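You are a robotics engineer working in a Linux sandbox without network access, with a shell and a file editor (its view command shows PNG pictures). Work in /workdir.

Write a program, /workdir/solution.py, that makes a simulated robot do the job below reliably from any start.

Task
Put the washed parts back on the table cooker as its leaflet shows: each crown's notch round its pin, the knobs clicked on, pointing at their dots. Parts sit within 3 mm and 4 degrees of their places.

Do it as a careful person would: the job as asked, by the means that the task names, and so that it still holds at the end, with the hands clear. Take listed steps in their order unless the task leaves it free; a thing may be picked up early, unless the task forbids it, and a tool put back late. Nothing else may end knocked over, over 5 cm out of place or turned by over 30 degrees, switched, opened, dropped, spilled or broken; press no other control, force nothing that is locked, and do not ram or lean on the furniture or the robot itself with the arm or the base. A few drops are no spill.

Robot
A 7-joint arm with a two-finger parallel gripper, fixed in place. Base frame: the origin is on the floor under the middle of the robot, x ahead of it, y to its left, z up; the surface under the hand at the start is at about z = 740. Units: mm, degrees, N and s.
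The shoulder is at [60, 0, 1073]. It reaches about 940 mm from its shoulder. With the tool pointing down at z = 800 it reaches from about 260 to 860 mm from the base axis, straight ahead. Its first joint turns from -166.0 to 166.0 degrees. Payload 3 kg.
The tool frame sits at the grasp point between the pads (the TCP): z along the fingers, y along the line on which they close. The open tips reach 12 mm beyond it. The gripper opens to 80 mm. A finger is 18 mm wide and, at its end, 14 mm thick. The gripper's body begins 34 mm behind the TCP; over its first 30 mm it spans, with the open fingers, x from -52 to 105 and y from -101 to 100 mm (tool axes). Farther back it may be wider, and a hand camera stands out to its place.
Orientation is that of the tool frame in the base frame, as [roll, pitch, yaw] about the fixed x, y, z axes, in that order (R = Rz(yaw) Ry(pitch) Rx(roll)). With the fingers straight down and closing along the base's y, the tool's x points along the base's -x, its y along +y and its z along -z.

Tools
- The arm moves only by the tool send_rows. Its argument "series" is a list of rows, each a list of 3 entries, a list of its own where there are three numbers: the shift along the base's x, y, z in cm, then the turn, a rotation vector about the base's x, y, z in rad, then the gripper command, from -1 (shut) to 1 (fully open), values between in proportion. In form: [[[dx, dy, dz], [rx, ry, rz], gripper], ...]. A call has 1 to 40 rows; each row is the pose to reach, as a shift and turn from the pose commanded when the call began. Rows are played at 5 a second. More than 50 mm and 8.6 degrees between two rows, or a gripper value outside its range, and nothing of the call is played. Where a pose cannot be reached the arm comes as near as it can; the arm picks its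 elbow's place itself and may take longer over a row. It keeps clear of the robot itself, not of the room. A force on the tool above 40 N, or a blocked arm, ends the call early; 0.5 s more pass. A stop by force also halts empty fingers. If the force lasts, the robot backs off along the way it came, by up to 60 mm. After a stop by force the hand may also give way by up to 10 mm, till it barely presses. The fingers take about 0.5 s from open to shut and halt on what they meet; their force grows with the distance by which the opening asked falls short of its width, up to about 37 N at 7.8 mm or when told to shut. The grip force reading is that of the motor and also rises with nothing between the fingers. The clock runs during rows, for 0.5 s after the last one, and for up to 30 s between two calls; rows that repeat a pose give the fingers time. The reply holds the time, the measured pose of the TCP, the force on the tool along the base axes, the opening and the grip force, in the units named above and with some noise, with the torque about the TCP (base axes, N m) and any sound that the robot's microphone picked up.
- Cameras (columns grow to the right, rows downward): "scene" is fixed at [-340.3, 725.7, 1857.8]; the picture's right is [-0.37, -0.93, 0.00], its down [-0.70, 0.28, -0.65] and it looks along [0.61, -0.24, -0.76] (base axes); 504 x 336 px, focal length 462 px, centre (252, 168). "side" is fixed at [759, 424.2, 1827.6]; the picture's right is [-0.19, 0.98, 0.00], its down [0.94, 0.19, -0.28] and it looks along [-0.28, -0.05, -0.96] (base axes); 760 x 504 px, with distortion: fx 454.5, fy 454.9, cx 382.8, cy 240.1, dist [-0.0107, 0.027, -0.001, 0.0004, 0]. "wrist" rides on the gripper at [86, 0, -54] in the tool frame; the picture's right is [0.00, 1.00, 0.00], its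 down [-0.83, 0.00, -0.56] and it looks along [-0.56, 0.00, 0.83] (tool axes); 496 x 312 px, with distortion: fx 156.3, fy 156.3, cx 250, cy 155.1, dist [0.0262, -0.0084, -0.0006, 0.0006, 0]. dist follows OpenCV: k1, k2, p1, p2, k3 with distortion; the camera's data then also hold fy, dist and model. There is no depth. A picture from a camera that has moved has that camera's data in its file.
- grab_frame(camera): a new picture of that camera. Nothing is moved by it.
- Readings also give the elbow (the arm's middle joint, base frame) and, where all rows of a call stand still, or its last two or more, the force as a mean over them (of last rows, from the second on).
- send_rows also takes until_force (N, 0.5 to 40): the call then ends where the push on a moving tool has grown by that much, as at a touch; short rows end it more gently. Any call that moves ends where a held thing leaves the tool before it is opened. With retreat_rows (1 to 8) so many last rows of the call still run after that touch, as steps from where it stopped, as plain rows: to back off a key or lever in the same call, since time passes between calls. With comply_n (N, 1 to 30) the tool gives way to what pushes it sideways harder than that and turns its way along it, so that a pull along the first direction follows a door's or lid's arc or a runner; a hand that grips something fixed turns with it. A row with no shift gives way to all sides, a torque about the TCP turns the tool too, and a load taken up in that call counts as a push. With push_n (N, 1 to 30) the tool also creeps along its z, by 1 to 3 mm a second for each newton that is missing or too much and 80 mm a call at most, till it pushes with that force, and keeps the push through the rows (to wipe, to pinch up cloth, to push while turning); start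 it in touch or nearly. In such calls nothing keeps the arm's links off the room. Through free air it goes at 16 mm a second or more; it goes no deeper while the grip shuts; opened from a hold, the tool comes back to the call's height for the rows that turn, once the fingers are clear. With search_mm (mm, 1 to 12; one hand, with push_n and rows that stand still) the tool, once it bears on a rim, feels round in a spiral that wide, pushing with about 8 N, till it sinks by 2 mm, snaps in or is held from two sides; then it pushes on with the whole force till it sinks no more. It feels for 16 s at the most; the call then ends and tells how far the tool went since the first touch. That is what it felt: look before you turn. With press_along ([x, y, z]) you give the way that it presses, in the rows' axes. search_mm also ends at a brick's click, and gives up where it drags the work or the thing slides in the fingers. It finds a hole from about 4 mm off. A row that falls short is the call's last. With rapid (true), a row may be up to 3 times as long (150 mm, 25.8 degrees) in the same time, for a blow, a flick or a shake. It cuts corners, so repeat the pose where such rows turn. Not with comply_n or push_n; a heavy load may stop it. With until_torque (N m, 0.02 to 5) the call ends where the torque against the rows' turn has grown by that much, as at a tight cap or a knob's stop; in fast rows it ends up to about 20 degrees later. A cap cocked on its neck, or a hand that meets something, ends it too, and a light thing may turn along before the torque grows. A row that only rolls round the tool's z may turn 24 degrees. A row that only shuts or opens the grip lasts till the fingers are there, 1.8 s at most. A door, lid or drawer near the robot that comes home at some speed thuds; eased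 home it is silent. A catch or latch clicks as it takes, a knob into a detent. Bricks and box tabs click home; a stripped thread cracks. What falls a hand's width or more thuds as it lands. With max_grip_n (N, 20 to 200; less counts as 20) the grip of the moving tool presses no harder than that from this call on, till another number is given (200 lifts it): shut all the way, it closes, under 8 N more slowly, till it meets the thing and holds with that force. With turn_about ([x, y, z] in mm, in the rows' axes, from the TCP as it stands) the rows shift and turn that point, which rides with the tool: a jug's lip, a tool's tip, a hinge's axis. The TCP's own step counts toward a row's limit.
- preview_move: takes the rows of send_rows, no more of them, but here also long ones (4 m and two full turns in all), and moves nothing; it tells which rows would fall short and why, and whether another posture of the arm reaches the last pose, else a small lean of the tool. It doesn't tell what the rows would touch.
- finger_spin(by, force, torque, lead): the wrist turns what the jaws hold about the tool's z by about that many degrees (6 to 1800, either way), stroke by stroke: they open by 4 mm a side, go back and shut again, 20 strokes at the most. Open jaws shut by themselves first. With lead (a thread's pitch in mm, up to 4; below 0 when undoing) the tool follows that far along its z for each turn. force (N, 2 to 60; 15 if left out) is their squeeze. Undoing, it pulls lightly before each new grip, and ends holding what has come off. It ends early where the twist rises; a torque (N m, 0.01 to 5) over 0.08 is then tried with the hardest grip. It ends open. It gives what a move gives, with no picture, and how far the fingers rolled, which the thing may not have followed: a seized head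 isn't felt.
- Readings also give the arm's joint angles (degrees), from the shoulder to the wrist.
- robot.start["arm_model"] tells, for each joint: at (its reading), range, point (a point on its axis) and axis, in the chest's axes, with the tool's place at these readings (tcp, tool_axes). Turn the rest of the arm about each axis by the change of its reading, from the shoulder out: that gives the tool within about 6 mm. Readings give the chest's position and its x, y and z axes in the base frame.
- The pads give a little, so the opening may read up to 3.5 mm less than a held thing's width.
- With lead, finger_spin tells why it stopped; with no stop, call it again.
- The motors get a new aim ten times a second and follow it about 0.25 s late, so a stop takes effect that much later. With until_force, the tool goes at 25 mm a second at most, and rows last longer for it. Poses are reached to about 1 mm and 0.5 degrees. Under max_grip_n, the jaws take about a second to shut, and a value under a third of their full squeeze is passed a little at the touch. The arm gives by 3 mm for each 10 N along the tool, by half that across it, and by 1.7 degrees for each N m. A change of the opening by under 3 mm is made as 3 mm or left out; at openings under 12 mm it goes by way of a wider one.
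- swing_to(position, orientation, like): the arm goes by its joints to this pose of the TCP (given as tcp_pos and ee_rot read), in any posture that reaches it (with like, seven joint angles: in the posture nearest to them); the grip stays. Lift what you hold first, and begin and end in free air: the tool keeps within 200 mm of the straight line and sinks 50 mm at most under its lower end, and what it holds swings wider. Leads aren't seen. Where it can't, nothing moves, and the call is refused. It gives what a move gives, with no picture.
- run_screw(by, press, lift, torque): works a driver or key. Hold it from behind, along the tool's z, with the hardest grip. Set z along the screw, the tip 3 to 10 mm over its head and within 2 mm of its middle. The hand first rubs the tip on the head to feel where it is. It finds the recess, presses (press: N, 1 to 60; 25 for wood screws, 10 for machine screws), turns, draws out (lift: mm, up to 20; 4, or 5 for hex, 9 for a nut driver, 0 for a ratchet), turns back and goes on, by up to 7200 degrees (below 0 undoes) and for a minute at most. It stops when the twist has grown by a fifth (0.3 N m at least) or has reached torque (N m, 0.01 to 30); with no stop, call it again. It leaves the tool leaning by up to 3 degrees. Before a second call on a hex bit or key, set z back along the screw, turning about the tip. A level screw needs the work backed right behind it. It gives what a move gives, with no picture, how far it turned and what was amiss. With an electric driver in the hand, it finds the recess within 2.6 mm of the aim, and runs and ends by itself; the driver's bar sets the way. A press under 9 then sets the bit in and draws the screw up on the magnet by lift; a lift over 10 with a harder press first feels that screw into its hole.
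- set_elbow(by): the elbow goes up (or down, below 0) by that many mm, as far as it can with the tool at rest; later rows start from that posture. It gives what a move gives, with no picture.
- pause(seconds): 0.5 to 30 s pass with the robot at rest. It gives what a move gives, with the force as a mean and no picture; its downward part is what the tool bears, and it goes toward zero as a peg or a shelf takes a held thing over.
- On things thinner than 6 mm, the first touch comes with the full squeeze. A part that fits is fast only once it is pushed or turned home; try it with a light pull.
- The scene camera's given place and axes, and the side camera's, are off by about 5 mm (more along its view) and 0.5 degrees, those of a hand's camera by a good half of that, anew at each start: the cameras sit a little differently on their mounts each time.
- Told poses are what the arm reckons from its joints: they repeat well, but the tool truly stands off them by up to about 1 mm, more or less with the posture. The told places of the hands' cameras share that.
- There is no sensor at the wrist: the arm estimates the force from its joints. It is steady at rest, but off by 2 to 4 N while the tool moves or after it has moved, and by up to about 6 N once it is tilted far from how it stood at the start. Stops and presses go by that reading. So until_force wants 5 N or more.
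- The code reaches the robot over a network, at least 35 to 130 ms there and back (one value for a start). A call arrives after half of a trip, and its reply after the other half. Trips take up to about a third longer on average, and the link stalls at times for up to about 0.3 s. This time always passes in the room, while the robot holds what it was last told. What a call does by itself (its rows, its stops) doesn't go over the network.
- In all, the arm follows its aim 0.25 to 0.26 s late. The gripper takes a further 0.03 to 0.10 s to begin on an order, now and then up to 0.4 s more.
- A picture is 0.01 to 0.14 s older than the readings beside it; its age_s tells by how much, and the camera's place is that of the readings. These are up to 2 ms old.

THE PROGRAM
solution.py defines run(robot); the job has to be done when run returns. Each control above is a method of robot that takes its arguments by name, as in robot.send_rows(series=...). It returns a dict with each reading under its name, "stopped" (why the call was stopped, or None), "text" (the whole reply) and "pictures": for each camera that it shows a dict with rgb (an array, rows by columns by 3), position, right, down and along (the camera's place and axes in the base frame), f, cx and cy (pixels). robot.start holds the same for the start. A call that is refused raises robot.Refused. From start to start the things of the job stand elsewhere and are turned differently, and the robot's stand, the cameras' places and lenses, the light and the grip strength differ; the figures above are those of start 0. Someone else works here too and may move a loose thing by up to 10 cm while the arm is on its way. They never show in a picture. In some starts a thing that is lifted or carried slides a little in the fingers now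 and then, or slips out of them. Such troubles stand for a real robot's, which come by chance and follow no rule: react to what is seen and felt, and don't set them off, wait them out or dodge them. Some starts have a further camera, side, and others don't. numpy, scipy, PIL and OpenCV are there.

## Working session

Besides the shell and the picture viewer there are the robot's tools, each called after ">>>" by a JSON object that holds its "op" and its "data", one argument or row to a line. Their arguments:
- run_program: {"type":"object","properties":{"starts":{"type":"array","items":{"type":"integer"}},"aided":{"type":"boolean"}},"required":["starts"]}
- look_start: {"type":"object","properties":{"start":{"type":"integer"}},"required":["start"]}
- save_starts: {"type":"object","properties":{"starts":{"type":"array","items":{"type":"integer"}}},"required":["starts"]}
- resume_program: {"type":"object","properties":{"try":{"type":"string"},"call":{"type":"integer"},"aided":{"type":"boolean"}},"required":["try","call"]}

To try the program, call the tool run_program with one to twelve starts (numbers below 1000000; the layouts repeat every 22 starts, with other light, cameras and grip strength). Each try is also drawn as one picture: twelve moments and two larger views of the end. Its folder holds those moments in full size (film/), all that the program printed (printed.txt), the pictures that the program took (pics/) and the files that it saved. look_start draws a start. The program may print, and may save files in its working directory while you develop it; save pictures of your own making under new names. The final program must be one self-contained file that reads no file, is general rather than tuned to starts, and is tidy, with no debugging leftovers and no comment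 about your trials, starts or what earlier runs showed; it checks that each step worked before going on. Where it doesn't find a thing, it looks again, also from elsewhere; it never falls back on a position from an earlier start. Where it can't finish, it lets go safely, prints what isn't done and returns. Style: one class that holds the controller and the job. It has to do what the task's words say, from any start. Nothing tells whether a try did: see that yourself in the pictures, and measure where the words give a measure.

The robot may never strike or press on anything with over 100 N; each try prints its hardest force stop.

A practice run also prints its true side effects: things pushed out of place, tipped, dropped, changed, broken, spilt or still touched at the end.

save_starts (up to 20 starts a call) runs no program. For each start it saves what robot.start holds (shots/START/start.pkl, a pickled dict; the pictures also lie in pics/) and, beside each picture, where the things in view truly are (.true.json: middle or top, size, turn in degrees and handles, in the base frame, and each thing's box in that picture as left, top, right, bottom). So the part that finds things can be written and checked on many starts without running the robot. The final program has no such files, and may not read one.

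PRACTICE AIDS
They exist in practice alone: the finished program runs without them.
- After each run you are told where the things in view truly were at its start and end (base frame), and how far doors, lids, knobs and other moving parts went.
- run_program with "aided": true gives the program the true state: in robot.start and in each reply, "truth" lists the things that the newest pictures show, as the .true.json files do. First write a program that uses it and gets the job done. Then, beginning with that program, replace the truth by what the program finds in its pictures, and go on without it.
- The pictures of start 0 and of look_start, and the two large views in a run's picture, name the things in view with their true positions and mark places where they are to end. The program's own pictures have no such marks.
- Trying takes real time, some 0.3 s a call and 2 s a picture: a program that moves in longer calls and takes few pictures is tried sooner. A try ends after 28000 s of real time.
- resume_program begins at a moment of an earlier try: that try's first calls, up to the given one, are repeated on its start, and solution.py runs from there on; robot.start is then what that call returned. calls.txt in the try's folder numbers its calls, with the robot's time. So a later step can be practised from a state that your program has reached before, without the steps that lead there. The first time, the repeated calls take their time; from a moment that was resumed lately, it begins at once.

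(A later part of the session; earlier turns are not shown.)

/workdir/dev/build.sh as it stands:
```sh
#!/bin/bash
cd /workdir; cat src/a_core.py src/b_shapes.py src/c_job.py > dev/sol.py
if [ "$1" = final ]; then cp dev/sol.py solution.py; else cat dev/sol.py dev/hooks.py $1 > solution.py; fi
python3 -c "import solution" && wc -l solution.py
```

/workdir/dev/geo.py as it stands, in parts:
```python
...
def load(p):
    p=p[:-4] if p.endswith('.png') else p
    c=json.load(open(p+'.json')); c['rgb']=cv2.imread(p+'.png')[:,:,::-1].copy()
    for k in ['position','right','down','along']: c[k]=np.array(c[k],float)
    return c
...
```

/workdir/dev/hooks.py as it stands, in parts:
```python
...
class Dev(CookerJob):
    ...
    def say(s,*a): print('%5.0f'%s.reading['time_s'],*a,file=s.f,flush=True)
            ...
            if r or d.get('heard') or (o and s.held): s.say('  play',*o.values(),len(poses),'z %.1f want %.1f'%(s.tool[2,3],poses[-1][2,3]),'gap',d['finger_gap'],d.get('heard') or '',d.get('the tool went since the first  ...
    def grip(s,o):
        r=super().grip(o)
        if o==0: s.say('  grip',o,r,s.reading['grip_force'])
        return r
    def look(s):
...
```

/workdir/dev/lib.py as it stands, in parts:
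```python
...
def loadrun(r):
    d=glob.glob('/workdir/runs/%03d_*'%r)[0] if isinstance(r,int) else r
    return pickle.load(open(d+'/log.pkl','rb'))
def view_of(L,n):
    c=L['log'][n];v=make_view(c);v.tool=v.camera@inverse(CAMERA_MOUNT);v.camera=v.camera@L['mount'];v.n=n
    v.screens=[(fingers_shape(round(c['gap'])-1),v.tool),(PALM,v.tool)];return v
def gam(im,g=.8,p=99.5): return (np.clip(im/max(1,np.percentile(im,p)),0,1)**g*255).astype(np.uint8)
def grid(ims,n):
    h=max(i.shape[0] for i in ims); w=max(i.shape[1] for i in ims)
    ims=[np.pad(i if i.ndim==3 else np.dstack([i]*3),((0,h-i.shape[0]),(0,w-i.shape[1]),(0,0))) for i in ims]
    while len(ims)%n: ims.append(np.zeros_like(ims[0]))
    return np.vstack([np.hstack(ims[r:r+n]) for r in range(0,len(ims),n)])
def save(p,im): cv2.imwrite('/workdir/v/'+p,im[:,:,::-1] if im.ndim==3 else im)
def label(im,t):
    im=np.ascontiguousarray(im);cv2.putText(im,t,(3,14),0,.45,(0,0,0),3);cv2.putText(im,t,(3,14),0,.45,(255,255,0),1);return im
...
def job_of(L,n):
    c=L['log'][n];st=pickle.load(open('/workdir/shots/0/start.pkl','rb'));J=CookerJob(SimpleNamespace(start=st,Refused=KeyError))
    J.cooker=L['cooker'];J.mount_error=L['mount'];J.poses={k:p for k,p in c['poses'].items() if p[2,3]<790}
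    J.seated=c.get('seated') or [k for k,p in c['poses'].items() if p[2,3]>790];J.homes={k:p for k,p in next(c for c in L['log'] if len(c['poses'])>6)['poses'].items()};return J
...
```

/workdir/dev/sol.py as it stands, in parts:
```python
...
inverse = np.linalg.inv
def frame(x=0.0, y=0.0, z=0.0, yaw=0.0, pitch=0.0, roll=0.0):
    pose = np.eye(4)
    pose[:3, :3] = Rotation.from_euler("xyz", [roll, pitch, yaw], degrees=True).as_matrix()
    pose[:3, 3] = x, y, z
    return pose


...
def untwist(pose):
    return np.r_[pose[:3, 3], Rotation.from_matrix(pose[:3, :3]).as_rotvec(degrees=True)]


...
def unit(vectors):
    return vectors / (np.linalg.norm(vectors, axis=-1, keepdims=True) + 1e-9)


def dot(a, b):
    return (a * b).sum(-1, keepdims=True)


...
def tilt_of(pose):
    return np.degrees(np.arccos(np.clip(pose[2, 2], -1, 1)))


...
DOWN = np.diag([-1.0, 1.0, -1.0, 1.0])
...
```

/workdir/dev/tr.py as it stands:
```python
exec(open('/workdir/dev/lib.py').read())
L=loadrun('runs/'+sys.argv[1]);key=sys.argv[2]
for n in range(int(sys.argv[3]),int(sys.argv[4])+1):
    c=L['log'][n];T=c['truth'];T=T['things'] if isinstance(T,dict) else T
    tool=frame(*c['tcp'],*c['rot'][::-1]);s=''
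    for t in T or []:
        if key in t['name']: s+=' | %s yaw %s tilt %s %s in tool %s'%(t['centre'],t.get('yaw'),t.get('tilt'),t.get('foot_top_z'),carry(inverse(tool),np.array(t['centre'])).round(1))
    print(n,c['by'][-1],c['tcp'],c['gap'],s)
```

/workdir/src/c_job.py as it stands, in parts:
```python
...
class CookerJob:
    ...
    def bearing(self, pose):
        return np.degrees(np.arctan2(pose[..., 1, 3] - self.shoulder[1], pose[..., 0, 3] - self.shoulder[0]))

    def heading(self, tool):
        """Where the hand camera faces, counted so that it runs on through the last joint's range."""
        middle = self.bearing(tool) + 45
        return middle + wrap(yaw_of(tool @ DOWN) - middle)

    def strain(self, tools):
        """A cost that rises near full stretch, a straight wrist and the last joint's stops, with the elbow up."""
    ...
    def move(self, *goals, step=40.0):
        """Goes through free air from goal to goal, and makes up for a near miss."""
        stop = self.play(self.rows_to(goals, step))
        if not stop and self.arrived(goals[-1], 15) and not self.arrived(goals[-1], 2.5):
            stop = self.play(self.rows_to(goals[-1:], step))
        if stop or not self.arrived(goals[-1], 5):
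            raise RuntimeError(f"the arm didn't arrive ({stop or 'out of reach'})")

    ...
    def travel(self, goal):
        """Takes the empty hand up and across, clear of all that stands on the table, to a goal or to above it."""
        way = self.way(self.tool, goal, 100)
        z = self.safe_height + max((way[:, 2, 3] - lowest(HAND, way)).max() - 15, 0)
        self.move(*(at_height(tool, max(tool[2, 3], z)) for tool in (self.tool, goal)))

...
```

```bash
cd /workdir; cat runs/024_start15/trace.txt | cut -c1-220 | sed -n '/== large cap/,$p' | head -70
```

```text
  147 == large cap cpu 23
  150   examine cap 30 [26] [453.  152.2 742.1] -0.0  0.58
  150   examine cap 30 [26] [601.9  85.4 742.1] 0.0  0.23
  154   examine cap 30 [26, 27] [453.  152.2 742.1] -0.0  0.64
  154  located [453.  152.2 747.1] yaw -0 tilt 0 [('large burner cap', [452.0, 153.0, 745.0], -171.0, 0)]
  154   misfit [301.4 -82.    0.    0. ]
  154  plan 4.6 head 90 -> 90 lean 0 0 z 13 w 60 strain 0.2 0.0 stoop 0.1 0.0 out 0.0 clear [ 9. 25. 25.  9.]  cpu 24
  161   fit pick cap [28] [-0.5 -0.  -0.  -0.  -0.   0. ] 0.61
  167   grip 0 58.8 26.4
  167   fit pick cap [29] [-0.8 -0.  -0.  -0.   0.   0. ] 0.62
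  172   play 19 z 861.7 want 861.8 gap 7.6   in row 19: the held thing left the tool
  172 !! it slipped in the fingers
  173   grip 0 0.0 19.7
  176 == large cap cpu 25
  183   examine cap 30 [30, 31] [445.1 444.8 804.1] 0.0  0.25
  183   examine cap 30 [30, 31] [447.8 448.1 834.1] 75.0  tilt 90 0.34
  183   examine cap 30 [30, 31] [446.2 450.2 814.1] -90.0  tilt 180 0.44
  183   examine cap 30 [30, 31] [448.  453.7 825.4] 0.6 ASKEW tilt 24 0.42
  183   examine cap 30 [30, 31] [447.  453.8 833.3] 169.5 ASKEW tilt 175 0.46
  183   examine cap 30 [30, 31] [430.2 415.8 804.1] 0.0  0.21
  183   examine cap 30 [30, 31] [434.7 408.4 834.1] 118.7  tilt 90 0.17
  183   examine cap 30 [30, 31] [438.4 416.3 814.1] 90.0  tilt 180 0.23
  183   examine cap 30 [30, 31] [432.  414.5 816.6] -0.2 ASKEW tilt 12 0.24
  183   examine cap 30 [30, 31] [430.7 420.4 802.2] 116.2 ASKEW tilt 154 0.42
  183   examine cap 30 [30, 31] [547.2 299.8 804.1] -0.0  0.15
  183   examine cap 30 [30, 31] [554.4 295.2 834.1] 72.0  tilt 90 0.18
  183   examine cap 30 [30, 31] [549.9 298.7 814.1] -90.0  tilt 180 0.20
  183   examine cap 30 [30, 31] [546.8 301.2 802.4] -7.2 ASKEW tilt 26 0.20
  183   examine cap 30 [30, 31] [549.6 293.2 804.6] 51.4 ASKEW tilt 142 0.46
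  183   examine cap 30 [30, 31] [314.7 145.6 742.1] 0.0  0.14
  183   examine cap 30 [30, 31] [308.  142.9 772.1] 29.1  tilt 90 0.16
  183   examine cap 30 [30, 31] [314.6 147.3 752.1] 90.0  tilt 180 0.14
  183   examine cap 30 [30, 31] [310.3 138.5 745.4] 0.4 ASKEW tilt 31 0.20
  183   examine cap 30 [30, 31] [309.3 142.8 749.6] 122.1 ASKEW tilt 156 0.20
  183   examine cap 30 [30, 31] [284.6 483.7 850.6] -6.1 ASKEW tilt 32 0.53
  183   examine cap 30 [30, 31] [265.6 492.1 846.2] -125.5 ASKEW tilt 171 0.39
  183   examine cap 30 [30, 31] [264.3 361.2 794.2] -0.6 ASKEW tilt 19 0.32
  183   examine cap 30 [30, 31] [259.5 359.  799.8] 92.1 ASKEW tilt 157 0.31
  223   examine cap 30 [32, 33, 34] [283.9 488.5 843. ] -9.9 ASKEW tilt 50 0.06
  223   examine cap 30 [32, 33, 34] [300.9 478.  837.4] 90.8 ASKEW tilt 105 0.26
  234   examine cap 30 [35] [583.9  93.4 742.1] 0.0  0.17
  244   examine support 73 [36] [758.6 193.9 742.1] -42.0  0.92
  244   examine support 73 [38] [410.  727.9 742.1] -38.2  0.90
  244   examine ring 50 [36] [619.1  78.6 742.1] -43.7  0.75
  244   examine cap 30 [36] [911.  389.7 742.1] -45.1  0.50
  244   examine cap 30 [37] [206.8 400.9 742.1] -45.1  0.24
  244   examine cap 30 [37] [1001.3  305.4  742.1] -45.1  0.31
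  244   examine cap 30 [37] [836.3 219.9 742.1] -45.1  0.00
  244   examine cap 23 [37] [199.4 403.1 742.1] -45.1  0.79
  244   examine knob 18 [38] [243.9 446.9 742.1] 58.4  0.91
  244   examine knob 18 [38] [131.9 761.7 742.1] 149.1  0.51
  244   examine knob 18 [37] [521.   34.6 742.1] -45.2  0.79
  267   examine cap 30 [39, 40] [946.7 574.4 742.1] 0.0  0.27
  267   examine cap 30 [39, 40] [945.8 566.4 772.1] -151.8  tilt 90 0.31
  267   examine cap 30 [39, 40] [944.6 574.1 752.1] -90.0  tilt 180 0.24
  267   examine cap 30 [39, 40] [942.5 564.2 746.4] -2.8 ASKEW tilt 26 0.36
  267   examine cap 30 [39, 40] [951.3 573.7 755. ] 22.3 ASKEW tilt 157 0.39
  267   examine cap 30 [39, 40] [959.1 580.2 742.1] 0.0  0.28
  267   examine cap 30 [39, 40] [961.6 569.7 772.1] -135.9  tilt 90 0.25
  267   examine cap 30 [39, 40] [961.  577.5 752.1] -90.0  tilt 180 0.26
  267   examine cap 30 [39, 40] [958.  573.2 766.2] 8.1 ASKEW tilt 47 0.30
  267   examine cap 30 [39, 40] [960.1 581.4 745.6] 9.9 ASKEW tilt 157 0.37
  267   examine cap 30 [39, 40] [1045.1  466.8  848. ] 8.1 ASKEW tilt 40 0.33
  267   examine cap 30 [39, 40] [1044.1  465.3  848.5] 2.3 ASKEW tilt 165 0.30
  267   examine cap 30 [39, 40] [1079.2  514.4  742.1] 0.0  0.19
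  267   examine cap 30 [39, 40] [1074.4  515.8  772.1] 73.1  tilt 90 0.19
  267   examine cap 30 [39, 40] [1078.4  513.   752.1] 90.0  tilt 180 0.19
  267   examine cap 30 [39, 40] [1077.   512.2  745.1] 0.6 ASKEW tilt 5 0.20
  267   examine cap 30 [39, 40] [1079.4  513.9  756.6] 11.2 ASKEW tilt 170 0.25
  267   examine cap 30 [39, 40] [933.7 508.9 804.4] 8.4 ASKEW tilt 41 0.29
```

```bash
cd /workdir; cat runs/024_start13/trace.txt | cut -c1-220 | sed -n '/== small crown/,/== large cap/p' | grep -v examine; echo; cat runs/024_start2/trace.txt | cut -c1-220 | sed -n '/== coffee/,/== right knob/p'
```

```text
   88 == small crown cpu 23
   99   notch -74.2 lead 0.52
  103 !! the arm didn't arrive (out of reach)
  106 == small crown cpu 23
  140   notch -74.2 lead 0.58
  146 !! the arm didn't arrive (out of reach)
  149 == small crown cpu 34
  186   notch -74.2 lead 0.60
  186  located [282.3 256.7 753.1] yaw -74 tilt 0 [('small burner crown', [283.0, 258.0, 752.0], -74.0, 0)]
  186   misfit [241.1 -62.5   0.   29. ]
  186  plan 13.5 head 91 -> 60 lean 0 0 z 24 w 46 strain 3.5 0.0 stoop 0.0 0.0 out 0.0 clear [ 8. 24. 16. 11.] LAY [-256. -180.] tilt 0 -> 0 cpu 53
  200   fit pick crown [29] [-0.1  0.6 -0.  -0.  -0.   0.1] 0.56
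  205   grip 0 43.5 43.3
  205   fit pick crown [30] [-0.2  0.4 -0.  -0.  -0.   0. ] 0.64
  211   play 8 14 z 765.2 want 753.2 gap 43.5   in row 9: TOUCH
  222   notch -105.4 lead 0.70
  222  located [137.7 437.1 753.1] yaw -105 tilt 0 [('small burner crown', [138.0, 438.0, 752.0], -105.0, 0)]
  222   misfit [399.8 -62.5   0.   60.2]
  222  plan 0.9 head 60 -> 120 lean 0 0 z 21 w 46 strain 0.0 0.0 stoop 0.0 0.0 out 0.0 clear [15. 10. 25.  7.]  cpu 54
  230   fit pick crown [33] [-0.3  0.5 -0.  -0.  -0.   0.4] 0.56
  236   grip 0 43.9 42.9
  236   fit pick crown [34] [-0.3  0.4 -0.  -0.  -0.  -0.1] 0.58
  241   fit check_hold crown [35] [ 0.2 -0.3 -0.1 -0.8 -0.5 -0. ] 0.62
  241   fit check_cooker cooker [35] [-0.3  0.3  0.  -0.  -0.  -0.1] 0.67
  244   play 8 8 z 824.5 want 817.2 gap 43.9   in row 7: TOUCH
  244   fit check_hold crown [36] [ 0.1 -0.2 -0.3 -0.5 -0.3  0.3] 0.57
  244   misfit [0.7 0.5 0.  0.4]
  250   notch -45.3 lead 1.20
  250   misfit [ 0.3 -0.   0.   0.2]
  250   fit sits crown [37, 38] [-0.1 -0.   0.  -0.  -0.   0.1] 0.58
  250   fit sits crown [37, 38] [ 0.5 -0.8  0.2 -2.4 -1.6 -0.1] 0.58
  250   misfit [0.1 0.  0.  0.1]
  250 == large cap cpu 55

  355 == coffee pot ring cpu 50
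  359   examine ring 50 [65] [720.  218.5 741.6] 30.5  0.69
  359  located [720.  218.5 747.6] yaw 30 tilt 0 [('coffee pot ring', [718.0, 218.0, 746.0], 91.0, 0)]
  359   misfit [ 243.1 -100.     0.    15.5]
  359  plan 0.5 head 166 -> 90 lean 0 0 z 14 w 27 strain 0.0 0.0 stoop 0.0 0.0 out 0.0 clear [25. 25. 25. 10.]  cpu 51
  369   fit pick ring [66] [-0.7  0.2 -0.  -0.  -0.   0.1] 0.67
  374   grip 0 27.8 41.2
  374   fit pick ring [67] [-0.7 -0.1  0.  -0.  -0.   0.1] 0.68
  379   fit check_hold ring [68] [-0.   0.9 -0.7  0.1  0.   0.7] 0.64
  379   fit check_hold ring [68] [-0.  0.  0. -0.  0.  0.] 0.38
  379   SLID [-0.5  0.   0.7 -0.  -0.  -0.7]
  379   fit check_cooker cooker [68] [-0.5  0.   0.  -0.   0.   0. ] 0.54
  383   play 8 8 z 855.4 want 848.7 gap 27.2   in row 8: TOUCH
  383   fit check_hold ring [69] [ 0.   0.   0.1  0.1 -0.  -0.1] 0.65
  383   misfit [ 0.6 -0.3  0.   0. ]
  390   fit sits ring [70, 71] [ 0.2 -0.1  0.   0.  -0.   5.1] 0.69
  390   fit sits ring [70, 71] [ 0.  -0.   0.  -0.1 -0.2 -0.1] 0.69
  390   misfit [0.2 0.  0.  5.1]
  390 !! it doesn't sit as it should
  394 == coffee pot ring cpu 53
  403   examine ring 50 [72, 73] [665.9 464.1 803.6] 54.4  0.24
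  403   examine ring 50 [72, 73] [668.7 460.3 815.6] 180.0  tilt 180 0.23
  403   examine ring 50 [72, 73] [660.6 453.8 841.3] 19.9 ASKEW tilt 0 0.69
  403   examine ring 50 [72, 73] [660.6 454.  859.4] -139.8 ASKEW tilt 180 0.55
  426   examine ring 50 [74, 75, 76] [666.6 455.4 803.6] 60.7  0.20
  426   examine ring 50 [74, 75, 76] [652.3 461.1 815.6] 63.4  tilt 180 0.21
  426   examine ring 50 [74, 75, 76] [660.6 453.8 841.7] 20.0 ASKEW tilt 1 0.68
  426   examine ring 50 [74, 75, 76] [660.5 454.  859.7] -145.6 ASKEW tilt 179 0.54
  426  located [660.6 453.8 847.7] yaw 20 tilt 1 [('coffee pot ring', [659.0, 453.0, 846.0], 20.0, 0)]
  426   misfit [0.5 0.2 0.6 5.1]
  451   fit sits ring [77, 78] [ 0.4  0.1  0.  -0.  -0.   5.2] 0.69
  451   fit sits ring [77, 78] [-0.  -0.1  0.2 -0.7 -0.4 -0.1] 0.69
  451   misfit [0.4 0.  0.  5.2]
  451  plan 1.4 head 155 -> 180 lean 11 10 z 15 w 27 strain 0.0 0.6 stoop 0.0 0.0 out 0.0 clear [25. 10. 25. 25.] LAY [290.   2.] tilt 1 -> 0 cpu 90
  456   fit pick ring [79] [-0.4  0.2  0.  -0.  -0.   0.1] 0.69
  461   grip 0 27.4 41.2
  461   fit pick ring [80] [-1.8 -1.3 -0.   0.   0.  -1.4] 0.69
  468   play 8 14 z 757.0 want 744.8 gap 27.4   in row 10: TOUCH
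  475   examine ring 50 [81] [796.9 320.8 741.6] 45.1  0.75
  475  located [796.9 320.8 747.6] yaw 45 tilt 0 [('coffee pot ring', [795.0, 321.0, 746.0], 45.0, 0)]
  475   misfit [ 190.9 -100.     0.    29.8]
  475  plan 2.0 head 180 -> 150 lean 10 10 z 15 w 27 strain 0.6 0.0 stoop 0.0 0.0 out 0.0 clear [25. 25. 25.  5.]  cpu 91
  486   fit pick ring [82] [-0.3  0.5  0.   0.  -0.   0.1] 0.64
  491   grip 0 27.4 40.2
  491   fit pick ring [83] [-0.9 -0.5  0.   0.  -0.  -1.3] 0.70
  495   fit check_hold ring [84] [ 0.  -0.1  0.1  0.   0.   0.1] 0.69
  495   fit check_cooker cooker [84] [-0.4  0.  -0.   0.   0.  -0. ] 0.70
  499   play 8 7 z 857.3 want 850.3 gap 27.4   in row 7: TOUCH
  499   fit check_hold ring [85] [ 0.  -0.1 -0.  -0.1 -0.  -0.1] 0.72
  499   misfit [ 0.3 -0.2  0.   0.1]
  506   fit sits ring [86, 87] [ 0.2  0.   0.  -0.  -0.   0.1] 0.71
  506   fit sits ring [86, 87] [ 0.  -0.1  0.2 -0.1 -0.2 -0.1] 0.70
  506   misfit [0.2 0.  0.  0.1]
  506 == left knob cpu 93
  509   examine knob 18 [88] [404.4 453.6 741.6] 40.8  0.86
  509  located [404.4 453.6 753.2] yaw 41 tilt 0 [('cooker knob', [403.0, 453.0, 752.0], 41.0, 0)]
  509  plan 20.7 head 266 -> 210 lean 10 10 z 32 w 33 strain 0.0 0.0 stoop 0.0 0.0 out 0.0 clear [14. 22.  6. 25.] LAY [-162. -230.] tilt 0 -> 0 cpu 109
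  534   fit pick knob [89] [-0.5  0.  -0.   0.  -0.   1. ] 0.87
  540   grip 0 32.6 40.5
  540   fit pick knob [90] [-0.1  0.   0.  -0.  -0.  -0.7] 0.47
  545   play 8 14 z 774.0 want 762.0 gap 32.6   in row 9: TOUCH
  552   examine knob 18 [91] [312.8 476.7 741.6] -16.5  0.89
  552  located [312.8 476.7 753.2] yaw -16 tilt 0 [('cooker knob', [311.0, 476.0, 752.0], -16.0, 0)]
  552  plan 0.2 head 119 -> 90 lean 0 0 z 22 w 12 strain 0.0 0.0 stoop 0.0 0.0 out 0.0 clear [15. 25. 24. 10.]  cpu 110
  560   fit pick knob [92] [-0.3  0.2 -0.  -0.  -0.   1. ] 0.87
  566   grip 0 11.8 41.3
  566   fit pick knob [93] [-0.2 -0.   0.   0.  -0.  -0.2] 0.85
  567   play 14 z 861.2 want 856.7 gap 0.0   in row 6: the held thing left the tool
  567 !! it slipped in the fingers
  568   grip 0 0.0 32.1
  571 == left knob cpu 111
  578   examine knob 18 [94, 95] [312.8 475.9 741.6] -16.1  0.85
  578   examine knob 18 [94, 95] [327.7 471.9 759.9] -94.5  tilt 95 0.21
  578   examine knob 18 [94, 95] [319.7 475.6 759.7] 173.2  tilt 125 0.43
  578   examine knob 18 [94, 95] [315.9 475.4 764.9] 90.0  tilt 180 0.34
  578   examine knob 18 [94, 95] [312.9 475.8 741.3] -15.8 ASKEW tilt 1 0.85
  578   examine knob 18 [94, 95] [312.2 475.9 747.4] 2.6 ASKEW tilt 171 0.65
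  605   examine knob 18 [96, 97, 98] [312.6 476.1 741.6] -16.4  0.92
  605   examine knob 18 [96, 97, 98] [308.  476.6 759.9] 72.0  tilt 95 0.29
  605   examine knob 18 [96, 97, 98] [320.7 475.1 759.7] 170.6  tilt 125 0.37
  605   examine knob 18 [96, 97, 98] [314.  475.3 764.9] 180.0  tilt 180 0.25
  605   examine knob 18 [96, 97, 98] [312.6 476.2 741.5] -16.7 ASKEW tilt 0 0.92
  605   examine knob 18 [96, 97, 98] [312.2 476.1 746.9] 51.0 ASKEW tilt 171 0.59
  605  located [312.6 476.1 753.2] yaw -16 tilt 0 [('cooker knob', [311.0, 476.0, 752.0], -16.0, 0)]
  605  plan 0.2 head 119 -> 90 lean 0 0 z 22 w 12 strain 0.0 0.0 stoop 0.0 0.0 out 0.0 clear [15. 25. 24. 10.]  cpu 155
  639   fit pick knob [99] [-0.2 -0.2 -0.  -0.  -0.   0.5] 0.88
  644   grip 0 11.8 41.0
  644   fit pick knob [100] [-0.   0.2  0.   0.  -0.   0.4] 0.85
  648   fit check_hold knob [101] [-0.   0.   0.3  0.   0.   0. ] 0.83
  648   fit check_cooker cooker [101] [-0.1  0.2  0.  -0.  -0.   0.1] 0.54
  651   play 8 10 z 826.0 want 817.5 gap 11.8   in row 9: TOUCH
  651   fit check_hold knob [102] [ 0. -0.  0.  0.  0.  0.] 0.86
  651   misfit [0.6 1.7 0.2 0. ]
  653   play 25 9 z 824.7 want 812.2 gap 11.8 snap  in row 7: TOUCH
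  656 == right knob cpu 155
```

```bash
cd /workdir; python3 dev/tr.py 024_start2 ring 65 72; grep -n "" runs/024_start13/calls.txt | sed -n 46,62p | cut -c1-400
```

```text
65 look_at [718.0, 217.9, 887.8] 79.7  | [718.0, 218.0, 746.0] yaw 91.0 tilt 0 [740.0, 752.0] in tool [ -0.5  -0.4 141.8]
66 pick [687.2, 199.5, 794.9] 41.8  | [718.0, 218.0, 746.0] yaw 91.0 tilt 0 [740.0, 752.0] in tool [ -0.4 -36.   48.8]
67 pick [687.5, 199.7, 755.1] 27.8  | [718.0, 217.0, 746.0] yaw 91.0 tilt 0 [740.0, 752.0] in tool [  0.5 -35.1   9. ]
68 seat [634.0, 479.0, 880.3] 27.2  | [660.0, 454.0, 871.0] yaw 21.0 tilt 0 [865.0, 877.0] in tool [ -0.8 -36.    9.4]
69 seat [633.9, 478.5, 855.4] 27.2  | [659.0, 454.0, 846.0] yaw 20.0 tilt 0 [840.0, 852.0] in tool [ -1.  -35.    9.5]
70 check_place [633.9, 478.3, 900.1] 39.2  | [659.0, 453.0, 846.0] yaw 20.0 tilt 0 [840.0, 852.0] in tool [ -0.3 -35.4  54.2]
71 look_at [660.2, 454.1, 950.8] 80.0  | [659.0, 453.0, 846.0] yaw 20.0 tilt 0 [840.0, 852.0] in tool [ -0.2   1.6 104.8]
72 look_at [659.8, 454.2, 970.8] 80.0  | [659.0, 453.0, 846.0] yaw 20.0 tilt 0 [840.0, 852.0] in tool [  1.   -1.5 124.8]
46:46 98.7 s grab_frame
47:47 102.3 s send_rows
48:48 103.0 s send_rows
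49:49 104.0 s send_rows
50:50 105.4 s send_rows
51:51 106.3 s send_rows
52:52 112.7 s send_rows
53:53 112.7 s grab_frame
54:54 115.7 s send_rows
55:55 115.8 s grab_frame
56:56 119.5 s send_rows
57:57 119.5 s grab_frame
58:58 132.7 s send_rows
59:59 132.7 s grab_frame
60:60 136.5 s send_rows
61:61 140.1 s send_rows
62:62 140.1 s grab_frame
```

```bash
cd /workdir; cat > /tmp/a.py <<'E'
exec(open('/workdir/dev/lib.py').read())
L=loadrun('runs/024_start15')
save('a.png',grid([label(cv2.resize(gam(view_of(L,n).rgb),None,fx=1.6,fy=1.6,interpolation=cv2.INTER_CUBIC)[::-1,::-1],str(n)) for n in (30,31,32,33)],2))
E
python3 /tmp/a.py
```

```text
(no output)
```

View /workdir/v/a.png

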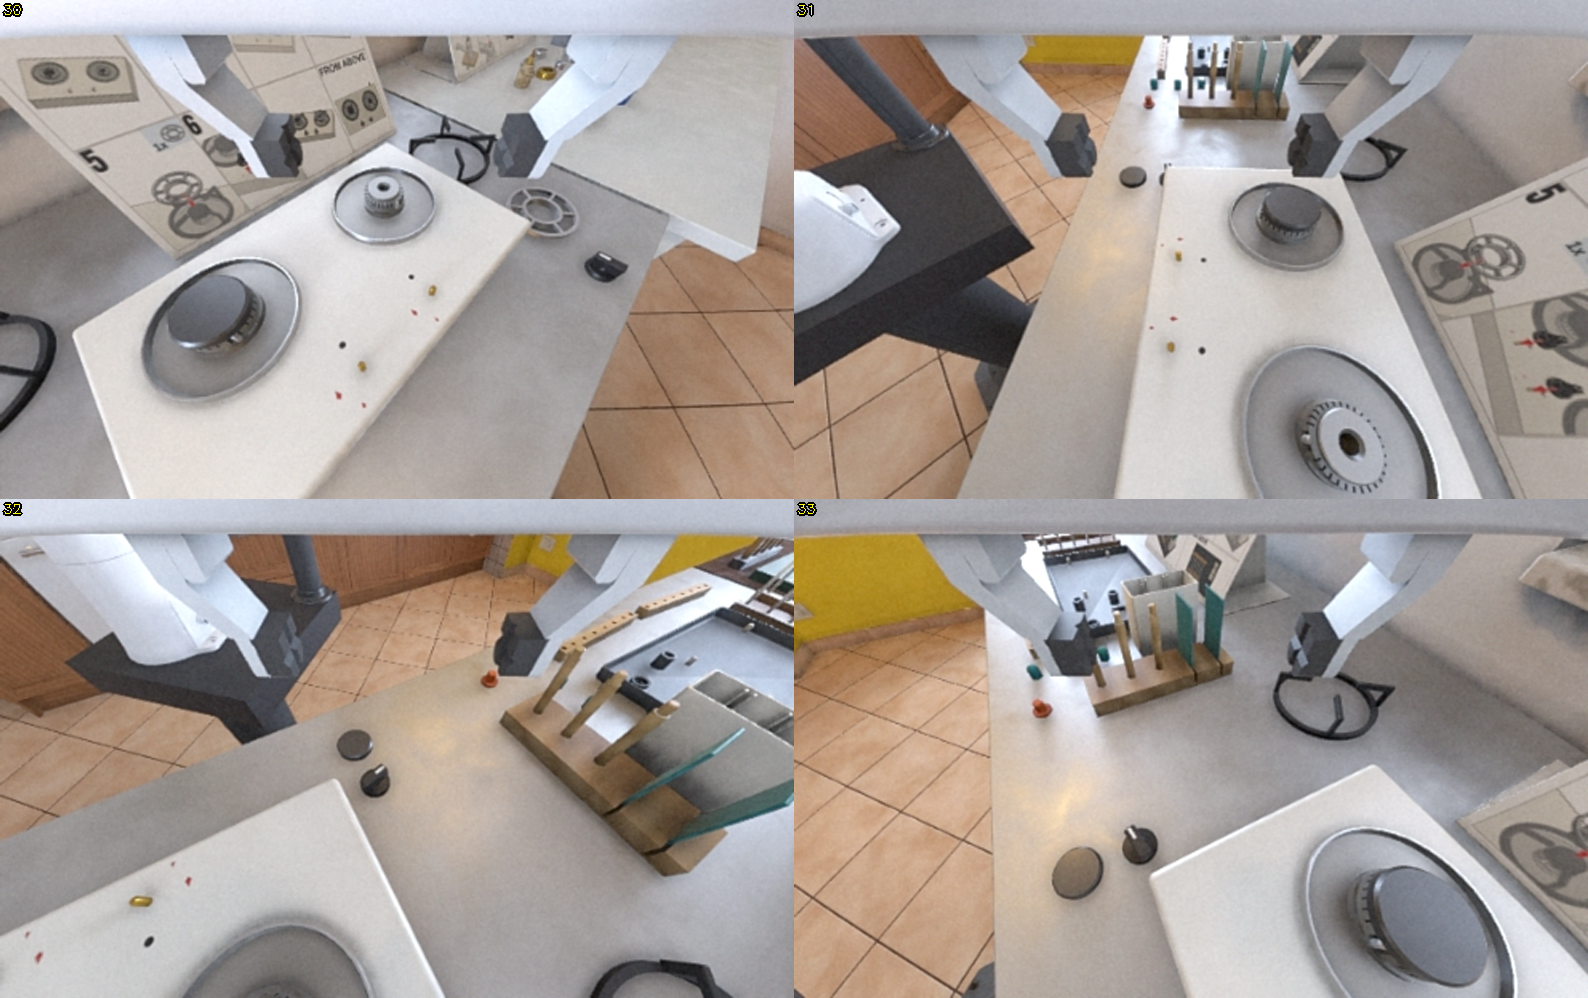

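```bash
cd /workdir; python3 - <<'E'
s=open('dev/hooks.py').read()
s=s.replace("""    def grip(s,o):""","""    def move(s,*goals,**o):
        try: return super().move(*goals,**o)
        except RuntimeError as e:
            if 'arrive' in str(e):
                g=goals[-1];s.say('  NOARRIVE want',g[:3,3].round(0),'head %.0f tilt %.0f'%(s.heading(g)-s.bearing(g),180-tilt_of(g)),'off',untwist(inverse(g)@s.tool).round(1),'q',s.reading['joint angles'],s.reading['text'][:600].replace('\\n',' | '))
            raise
    def grip(s,o):""",1)
open('dev/hooks.py','w').write(s)
E
cat > dev/x_13.py <<'E'
class X(Dev):
    def run(s):
        L=pickle.load(open('/workdir/runs/024_start13/log.pkl','rb'))
        s.cooker=L['cooker'];s.mount_error=L['mount'];s.cooker_known=True
        c=L['log'][17];s.poses=dict(c['poses']);s.homes=dict(s.poses);s.seated=c['seated']
        p=frame(282.3,256.7,741)
        s.look()
        for h in range(0,360,40):
            tool=frame(*p[:3,3],h)@frame(71,0,78)@DOWN
            s.say(h,tool[:3,3],'r %.0f'%np.hypot(*tool[:2,3]),'head %.0f'%(s.heading(tool)-s.bearing(tool)),'strain',s.strain(tool))
            if s.strain(tool)<10:
                try: s.travel(tool);s.say(s.reading['joint angles'],s.reading['elbow'])
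                except RuntimeError as e: s.say(e)
E
dev/build.sh dev/x_13.py; ls runs/024_start13/ | head; python3 - <<'E'
exec(open('/workdir/dev/lib.py').read())
L=loadrun('runs/024_start13')
for n in range(13,30):
    c=L['log'][n];print(n,c['by'][-2:],c['tcp'],c['rot'],c['q'])
E
```

```text
1366 solution.py
calls.txt
film
film.png
log.pkl
pics
printed.txt
solution.py
trace.txt
13 ['take_a_step', 'seat'] [376.5, 453.7, 851.0] [179.7, -9.7, -122.4] [76.3, 26.0, -21.6, 118.6, 12.7, 47.6, -11.2]
14 ['take_a_step', 'seat'] [376.1, 453.9, 827.0] [179.7, -9.7, -122.4] [75.3, 28.8, -20.3, 118.4, 13.8, 45.1, -11.7]
15 ['take_a_step', 'check_place'] [376.1, 453.8, 872.0] [179.7, -9.7, -122.4] [76.0, 23.4, -21.4, 118.6, 10.9, 49.8, -9.9]
16 ['study_crown', 'look_down_on'] [411.6, 515.3, 881.6] [179.8, -0.2, -120.3] [73.2, 28.4, -18.6, 110.4, 13.0, 43.4, -12.4]
17 ['measure', 'look_at'] [282.9, 257.8, 888.2] [180.0, -0.1, -131.0] [73.1, -15.2, -27.7, 166.4, -15.0, 28.0, 10.5]
18 ['study_crown', 'look_down_on'] [228.3, 302.6, 819.3] [-180.0, 0.0, -40.1] [101.1, 3.6, -37.4, 165.0, 10.5, 12.3, -86.4]
19 ['survey', 'look_at'] [587.9, 71.9, 1011.0] [179.8, 0.0, -172.4] [74.4, 3.5, -67.2, 126.2, 4.4, 52.5, -3.1]
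20 ['survey', 'look_at'] [283.5, 220.6, 1010.7] [180.0, -0.1, -135.5] [75.6, -45.0, -32.2, 163.0, -25.7, 60.0, 20.7]
21 ['survey', 'look_at'] [136.7, 526.0, 1010.8] [179.8, -0.1, -98.1] [104.9, 1.4, -23.3, 126.4, 1.0, 52.5, -0.9]
22 ['measure', 'look_at'] [281.8, 256.9, 888.0] [179.9, 0.0, -131.0] [83.2, -17.2, -39.7, 166.2, -22.6, 29.0, 15.8]
23 ['study_crown', 'look_down_on'] [229.1, 302.7, 818.7] [179.8, 0.0, -40.0] [119.0, 5.5, -52.9, 164.4, 19.9, 13.2, -93.2]
24 ['survey', 'look_at'] [587.1, 71.4, 1011.0] [-180.0, 0.0, -172.6] [75.0, 3.4, -67.7, 126.3, 3.9, 52.4, -2.5]
25 ['survey', 'look_at'] [282.6, 220.9, 1010.7] [179.9, 0.2, -135.5] [75.5, -45.3, -32.1, 163.2, -25.7, 59.8, 20.7]
26 ['survey', 'look_at'] [135.3, 525.8, 1011.3] [-180.0, -0.2, -98.1] [105.6, 1.4, -23.8, 126.3, 0.7, 52.7, -0.5]
27 ['measure', 'look_at'] [282.3, 257.5, 887.9] [179.9, -0.2, -130.9] [84.1, -17.1, -40.6, 166.0, -22.8, 29.2, 15.9]
28 ['study_crown', 'look_down_on'] [228.1, 302.9, 819.0] [-180.0, 0.2, -40.2] [120.6, 5.7, -54.0, 164.5, 21.8, 13.0, -94.4]
29 ['pick', 'pick'] [282.2, 257.5, 805.4] [179.8, 0.0, -134.2] [97.1, 8.3, -39.9, 164.3, 31.0, 10.8, -18.7]
```

>>> {"op": "run_program", "data": {
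  "starts": [13],
  "aided": true
}}

```text
start 13: the program ran to its end; ended at 24 s after 9 calls; force stops 0; side effects: none; picture: runs/025_start13/film.png
truly, at the start (base frame, mm): large burner crown middle [203.0, 553.0, 752.0], turned 24.0 degrees; large burner cap middle [349.0, 151.0, 745.0], turned 145.0 degrees; pan support middle [327.0, 728.0, 762.0], turned -142.0 degrees; small burner crown middle [283.0, 258.0, 752.0], turned -74.0 degrees; small burner cap middle [146.0, 360.0, 745.0], turned -84.0 degrees; pan support middle [706.0, 221.0, 762.0], turned 47.0 degrees; coffee pot ring middle [538.0, 24.0, 746.0], turned 10.0 degrees; cooker knob middle [225.0, 322.0, 752.0], turned -73.0 degrees; cooker knob middle [455.0, 108.0, 752.0], turned -76.0 degrees; glass peg middle [26.0, 627.0, 801.0], turned 135.0 degrees; glass peg middle [58.0, 659.0, 801.0], turned 135.0 degrees; drain stopper middle [-41.0, 567.0, 752.0], turned 135.0 degrees; glass peg middle [90.0, 691.0, 801.0], turned 135.0 degrees
truly, at the end (base frame, mm): large burner crown middle [203.0, 553.0, 752.0], turned 24.0 degrees; large burner cap middle [349.0, 151.0, 745.0], turned 145.0 degrees; pan support middle [327.0, 728.0, 762.0], turned -142.0 degrees; small burner crown middle [283.0, 258.0, 752.0], turned -74.0 degrees; small burner cap middle [146.0, 360.0, 745.0], turned -84.0 degrees; pan support middle [706.0, 221.0, 762.0], turned 47.0 degrees; coffee pot ring middle [538.0, 24.0, 746.0], turned 10.0 degrees; cooker knob middle [225.0, 322.0, 752.0], turned -73.0 degrees; cooker knob middle [455.0, 108.0, 752.0], turned -76.0 degrees; table cooker middle [436.0, 372.0, 780.0], turned -45.0 degrees; cooker leaflet middle [618.0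, 566.0, 873.0], turned -49.0 degrees
```

```bash
cd /workdir; cat runs/025_start13/trace.txt | cut -c1-700; python3 -c "
import pickle;s=pickle.load(open('shots/0/start.pkl','rb'));print(s['arm_model']['range'])"
```

```text
    0 0 [353.3 256.7 819. ] r 437 head -41 strain 0.0
    3 [55.9, -6.1, -15.4, 157.9, -3.4, 28.1, 43.6] [103.9, 25.0, 1396.2]
    3 40 [336.69 302.34 819.  ] r 453 head -8 strain 0.0
    6 [60.7, -2.9, -13.2, 154.2, -1.6, 28.7, 9.0] [108.0, 47.0, 1392.9]
    6 80 [294.63 326.62 819.  ] r 440 head 26 strain 0.0
    8 [64.5, -4.1, -10.3, 155.7, -1.6, 28.2, -24.3] [98.0, 46.0, 1394.0]
    8 120 [246.8  318.19 819.  ] r 403 head 60 strain 0.0
   10 [73.2, -9.1, -14.5, 161.4, -4.4, 27.6, -57.2] [88.1, 21.1, 1398.1]
   10 160 [215.58 280.98 819.  ] r 354 head 99 strain 0.0
   13 [75.7, -17.8, -17.8, 169.9, -11.9, 27.4, -90.6] [79.0, -27.1, 1398.1]
   13 200 [215.58 232.42 819.  ] r 317 head 144 strain 0.14773931019652328
   15 [97.8, -37.2, -57.2, 173.7, -51.0, 40.9, -110.4] [149.8, -144.1, 1351.9]
   15 240 [246.8  195.21 819.  ] r 315 head 194 strain 2.2899217086473773
   17   NOARRIVE want [247. 195. 888.] head 194 tilt 0 off [  9.3 -25.3   0.4   0.1   0.   21.8] q [97.7, -43.6, -63.8, 173.7, -58.2, 46.6, -128.3] time_s: 16.6 | tcp_pos: [229.5, 217.2, 887.8] | ee_rot: [-179.9, 0.0, 38.2] | force: [-0.9, -0.5, -0.3] | ft_torque: [0.02, -0.06, 0.1] | finger_gap: 80.0 | grip_force: 0.1 | joint angles: [97.7, -43.6, -63.8, 173.7, -58.2, 46.6, -128.3] | elbow: [158.8, -180.0, 1327.0] | out of reach, approached as far as the arm can: row 5 (row 5: the arm would meet the robot's body; short by 7.0 mm and 6.0 degrees) | joints allow a turn about the tool's z of: [240.0, 0.0] | chest position: [-0.1, -0.2, 1073.0] | chest axes: [[1.0, 0.0, 0.0], [0.0, 1.0, 0.0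], [
   17 the arm didn't arrive (out of reach)
   17 280 [294.63 186.78 819.  ] r 349 head -119 strain inf
   17 320 [336.69 211.06 819.  ] r 397 head -77 strain 0.013842045249822646
   24 [62.2, -13.9, -28.2, 165.1, -13.8, 27.8, 87.3] [92.0, -22.9, 1397.0]
   24 end cpu 0
[[-164.0, 164.0], [-99.0, 99.0], [-164.0, 164.0], [6.0, 174.0], [-164.0, 164.0], [-33.0, 179.0], [-209.0, 119.0]]
```

```bash
cd /workdir; cat > /tmp/a.py <<'E'
exec(open('/workdir/dev/lib.py').read())
import inspect
def parts(self,tools):
        along = tools[..., :3, 2]
        back = tools[..., :3, 3] - 207 * along - self.shoulder
        forearm = unit(back * (1, 1, 0))
        for _ in range(3):
            across = unit(forearm - dot(forearm, along) * along)
            wrist = back - 88 * across
            stretch, out = np.sqrt(dot(wrist, wrist)), unit(wrist * (1, 1, 0))
            under_elbow = np.arccos(np.minimum((stretch + 47600 / stretch) / 785.6, 1)) + 0.211
            tool_slope = np.arctan2(along[..., 2:], dot(along, out))
            bend = np.arcsin(wrist[..., 2:] / stretch) - under_elbow - tool_slope
            slope = tool_slope + np.maximum(bend, 0.2)
            forearm = np.cos(slope) * out + np.sin(slope) * (0, 0, 1)
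        return stretch[0],np.degrees(bend[0])
L=loadrun('runs/024_start13');J=job_of(L,17);print(J.shoulder)
for r in ('024_start13','024_start21','024_start15'):
  L=loadrun('runs/'+r)
  for c in L['log']:
    if c['q'][3]>158: print(r,c['by'][-1],c['tcp'],c['q'],np.round(parts(J,frame(*c['tcp'],*c['rot'][::-1]))))
for p in ((215.6,281,888),(215.6,232.4,888),(246.8,195.2,888),(229.5,217.2,888)): print(p,parts(J,frame(*p)@DOWN))
E
python3 /tmp/a.py | head -60; for s in 0 1 2 3 4 5 6 7 8 9; do python3 -c "
import pickle;s=pickle.load(open('shots/$s/start.pkl','rb'));print(s['chest position'],s['arm_model']['point'][1],s['tcp_pos'])"; done
```

```text
[  60.    0. 1073.]
024_start13 look_at [283.5, 221.1, 1010.7] [67.1, -42.0, -23.4, 163.5, -18.6, 57.4, 14.8] [269.  55.]
024_start13 look_at [282.9, 257.8, 888.2] [73.1, -15.2, -27.7, 166.4, -15.0, 28.0, 10.5] [254.  27.]
024_start13 look_down_on [228.3, 302.6, 819.3] [101.1, 3.6, -37.4, 165.0, 10.5, 12.3, -86.4] [262.  12.]
024_start13 look_at [283.5, 220.6, 1010.7] [75.6, -45.0, -32.2, 163.0, -25.7, 60.0, 20.7] [269.  55.]
024_start13 look_at [281.8, 256.9, 888.0] [83.2, -17.2, -39.7, 166.2, -22.6, 29.0, 15.8] [252.  27.]
024_start13 look_down_on [229.1, 302.7, 818.7] [119.0, 5.5, -52.9, 164.4, 19.9, 13.2, -93.2] [264.  12.]
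024_start13 look_at [282.6, 220.9, 1010.7] [75.5, -45.3, -32.1, 163.2, -25.7, 59.8, 20.7] [267.  55.]
024_start13 look_at [282.3, 257.5, 887.9] [84.1, -17.1, -40.6, 166.0, -22.8, 29.2, 15.9] [254.  27.]
024_start13 look_down_on [228.1, 302.9, 819.0] [120.6, 5.7, -54.0, 164.5, 21.8, 13.0, -94.4] [263.  12.]
024_start13 pick [282.2, 257.5, 805.4] [97.1, 8.3, -39.9, 164.3, 31.0, 10.8, -18.7] [259.   9.]
024_start13 pick [282.9, 257.8, 765.5] [82.3, 18.7, -19.3, 158.5, 58.5, 6.8, -40.2] [271.   0.]
024_start13 look_at [348.4, 150.1, 888.3] [68.9, -22.9, -50.3, 167.8, -34.2, 32.1, 23.5] [238.  27.]
024_start13 pick [348.5, 150.5, 795.2] [83.8, 12.4, -49.0, 160.8, 26.4, 23.4, -20.6] [281.  21.]
024_start13 look_at [146.9, 359.5, 888.0] [100.8, -9.9, -26.4, 161.5, -9.5, 27.7, 6.7] [283.  27.]
024_start13 look_at [225.8, 321.3, 887.6] [81.5, -10.8, -20.7, 163.0, -8.8, 27.5, 6.2] [274.  27.]
024_start13 pick [224.6, 322.1, 795.1] [92.7, 13.7, -34.6, 163.8, -35.5, -5.3, -117.6] [260.  -6.]
024_start13 pick [225.1, 322.3, 754.9] [91.5, 25.0, -31.7, 160.9, -33.8, -13.6, -115.0] [277. -13.]
024_start13 look_at [272.7, 211.6, 887.8] [86.4, -30.2, -54.0, 171.1, -43.6, 36.2, 29.1] [214.  28.]
024_start13 pick [272.6, 210.8, 803.9] [122.6, 10.1, -69.6, 165.7, 28.0, 23.2, -19.0] [253.  21.]
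024_start13 pick [272.5, 210.9, 763.9] [100.3, 20.1, -41.7, 161.2, 50.3, 20.5, -35.0] [264.  12.]
024_start21 look_at [283.3, 220.5, 1010.6] [66.0, -42.0, -22.5, 163.7, -17.7, 57.2, 13.9] [268.  55.]
024_start21 look_at [291.8, 241.4, 887.8] [58.8, -15.1, -14.9, 167.6, -8.5, 27.5, 6.0] [248.  27.]
024_start21 look_down_on [237.6, 286.8, 819.2] [85.6, 2.0, -26.3, 166.7, 3.3, 11.5, -83.8] [254.  12.]
024_start21 pick [292.0, 241.4, 801.3] [61.1, 6.4, -12.2, 166.5, 9.4, 7.2, -3.9] [255.   7.]
024_start21 pick [292.1, 242.2, 761.7] [52.3, 16.5, -0.2, 163.4, 22.4, 0.0, -12.9] [268.  -1.]
024_start21 look_at [331.9, 156.5, 887.6] [52.0, -20.3, -27.7, 171.0, -20.2, 28.4, 13.5] [226.  27.]
024_start21 pick [331.6, 155.7, 795.1] [58.9, 6.9, -26.0, 163.8, 17.6, 20.4, 0.6] [268.  19.]
024_start21 pick [331.1, 156.6, 755.2] [54.5, 17.3, -16.9, 160.2, 35.5, 15.3, -12.4] [281.  12.]
024_start21 look_at [209.0, 317.7, 887.3] [59.3, -12.0, 6.3, 165.1, 2.9, 26.7, -2.1] [263.  27.]
024_start21 pick [209.5, 317.9, 793.6] [58.7, 9.5, 4.6, 163.3, -5.7, 7.3, 4.8] [273.   7.]
024_start21 pick [209.6, 318.0, 753.3] [62.4, 19.2, 0.2, 160.8, -9.0, 0.1, 5.7] [287.   0.]
024_start21 look_at [209.1, 318.7, 887.3] [76.1, -12.1, -12.6, 164.9, -6.1, 26.9, 4.1] [264.  27.]
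024_start21 pick [210.1, 318.2, 801.9] [72.1, 7.6, -6.2, 163.6, 3.9, 8.7, 18.1] [271.   9.]
024_start21 pick [209.5, 317.8, 762.5] [68.0, 17.0, -1.3, 161.6, 6.9, 1.4, 15.2] [283.   1.]
024_start21 look_at [427.6, 69.2, 887.7] [29.8, -8.7, -20.5, 160.6, -6.3, 28.1, 4.4] [288.  28.]
024_start21 pick [427.3, 69.5, 802.5] [35.7, 10.3, -20.6, 159.3, 17.7, 11.6, -51.1] [293.  11.]
024_start15 look_at [358.5, 233.7, 888.7] [70.6, -9.1, -34.8, 159.7, -10.7, 28.5, 7.6] [293.  28.]
(215.6, 281, 888) (np.float64(234.23996263585227), np.float64(27.137066492195995))
(215.6, 232.4, 888) (np.float64(192.93877682818365), np.float64(28.48857996406008))
(246.8, 195.2, 888) (np.float64(183.50363637314106), np.float64(29.11330459974041))
(229.5, 217.2, 888) (np.float64(188.79678147721884), np.float64(28.744761699798723))
[-0.0, -0.0, 1073.0] [60.0, 0.0, 0.0] [479.5, 254.6, 1022.9]
[0.2, 0.1, 1073.1] [60.0, 0.0, 0.0] [412.0, 316.5, 1102.7]
[0.1, 0.1, 1073.1] [60.0, 0.0, 0.0] [377.1, 118.6, 1059.4]
[0.1, 0.0, 1073.0] [60.0, 0.0, 0.0] [353.7, 369.7, 1072.0]
[0.1, 0.0, 1073.3] [60.0, 0.0, 0.0] [474.2, 101.5, 1038.3]
[-0.0, 0.0, 1073.0] [60.0, 0.0, 0.0] [379.7, -35.9, 1091.0]
[-0.1, -0.0, 1073.1] [60.0, 0.0, 0.0] [485.0, -15.8, 1038.8]
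[-0.1, 0.1, 1073.0] [60.0, 0.0, 0.0] [456.4, -133.1, 1078.9]
[-0.1, 0.0, 1073.1] [60.0, 0.0, 0.0] [407.8, 314.3, 1025.6]
[-0.2, 0.0, 1072.9] [60.0, 0.0, 0.0] [184.2, 497.4, 1033.4]
```

```bash
cd /workdir; for r in 024_start11 024_start19; do grep -B4 -A22 "slipped" runs/$r/trace.txt | cut -c1-200; echo; done
```

```text
  254   fit pick support [49] [ 0.3  0.1  0.  -0.  -0.  -0. ] 0.88
  260   grip 0 5.7 35.0
  260   fit pick support [50] [-0.  -0.3  0.  -0.  -0.  -0.2] 0.84
  261   play 18 z 854.0 want 872.1 gap 0.0   in row 3: the held thing left the tool
  261 !! it slipped in the fingers
  262   grip 0 0.0 27.0
  265 == right pan support cpu 31
  272   examine support 73 [51, 52] [797.5 208.3 740.9] 45.9  0.93
  272   examine support 73 [51, 52] [797.6 208.4 740.2] 45.9 ASKEW tilt 0 0.94
  292   examine support 73 [53, 54, 55] [797.7 208.2 740.9] 45.8  0.91
  292   examine support 73 [53, 54, 55] [797.7 208.2 740.9] 45.8 ASKEW tilt 0 0.91
  292  located [797.7 208.2 762.6] yaw 46 tilt 0 [('pan support', [797.0, 210.0, 762.0], 136.0, 0)]
  292   misfit [222.1 -62.    0.    0.9]
  292  plan 0.0 head 46 -> 45 lean 0 0 z 44 w 6 strain 0.0 0.0 stoop 0.0 0.0 out 0.0 clear [16. 25. 25. 12.]  cpu 57
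  313   fit pick support [56] [ 0.1  0.2  0.  -0.  -0.  -0.1] 0.88
  318   grip 0 5.7 34.8
  318   fit pick support [57] [ 0.5  0.3  0.   0.  -0.  -0. ] 0.82
  323   fit check_hold support [58] [ 0.  -0.   1.4 -0.2 -0.2  0. ] 0.79
  323   fit check_cooker cooker [58] [ 0.2  0.2 -0.   0.   0.  -0. ] 0.54
  327   play 8 8 z 846.9 want 839.9 gap 5.7   in row 7: TOUCH
  327   fit check_hold support [59] [-0.   0.  -0.9 -0.2 -0.2 -0. ] 0.60
  327   misfit [0.3 0.1 0.  0.2]
  334   fit sits support [60, 61] [ 0.2 -0.2  0.   0.   0.  -0.1] 0.71
  334   fit sits support [60, 61] [-0.  -0.  -0.   0.   0.2  0. ] 0.72
  334   misfit [0.3 0.  0.  0.1]
  334 == coffee pot ring cpu 59
  338   examine ring 50 [62] [682.1  75.7 740.9] 51.9  0.64

  149   fit pick cap [27] [-0.4  0.2  0.  -0.  -0.  -0. ] 0.67
  154   grip 0 59.2 31.9
  154   fit pick cap [28] [ 0.2  0.5  0.  -0.   0.  -0. ] 0.63
  156   play 18 z 843.2 want 860.2 gap 0.0   in row 4: the held thing left the tool
  156 !! it slipped in the fingers
  156   grip 0 0.0 24.3
  159 == large cap cpu 25
  167   examine cap 30 [29, 30] [ 563.9 -104.1  740.4] -0.0  0.76
  167   examine cap 30 [29, 30] [ 560.5 -103.1  770.4] -67.5  tilt 90 0.13
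  167   examine cap 30 [29, 30] [ 563.8 -104.3  750.4] 90.0  tilt 180 0.66
  167   examine cap 30 [29, 30] [ 564.  -104.1  740.7] -0.0 ASKEW tilt 2 0.75
  167   examine cap 30 [29, 30] [ 563.9 -104.1  748.1] -126.6 ASKEW tilt 180 0.69
  184   examine cap 30 [31, 32, 33] [ 564.1 -104.1  740.4] -0.0  0.75
  184   examine cap 30 [31, 32, 33] [555.5 -98.4 770.4] -40.2  tilt 90 0.11
  184   examine cap 30 [31, 32, 33] [ 564.  -104.6  750.4] -90.0  tilt 180 0.59
  184   examine cap 30 [31, 32, 33] [ 564.  -104.2  740.7] -0.0 ASKEW tilt 0 0.75
  184   examine cap 30 [31, 32, 33] [ 564.  -104.2  748.2] 147.8 ASKEW tilt 179 0.70
  184  located [ 564.1 -104.1  745.4] yaw -0 tilt 0 [('large burner cap', [564.0, -103.0, 745.0], 71.0, 0)]
  184   misfit [273.8 -82.    0.    0. ]
  184  plan 0.1 head 75 -> 75 lean 0 0 z 13 w 60 strain 0.0 0.0 stoop 0.1 0.0 out 0.0 clear [20. 15. 25.  9.]  cpu 44
  201   fit pick cap [34] [ 0.1  0.   0.  -0.   0.  -0. ] 0.70
  207   grip 0 58.8 30.8
  207   fit pick cap [35] [ 0.1  0.3 -0.   0.   0.   0. ] 0.64
  211   fit check_hold cap [36] [-0.   0.  -0.1  0.   0.  -0. ] 0.71
  211   fit check_cooker cooker [36] [-0.   0.3  0.  -0.  -0.   0. ] 0.71
  214   play 8 7 z 835.5 want 828.5 gap 58.8   in row 7: TOUCH
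  214   fit check_hold cap [37] [-0.   0.  -0.1  0.   0.  -0. ] 0.67
```

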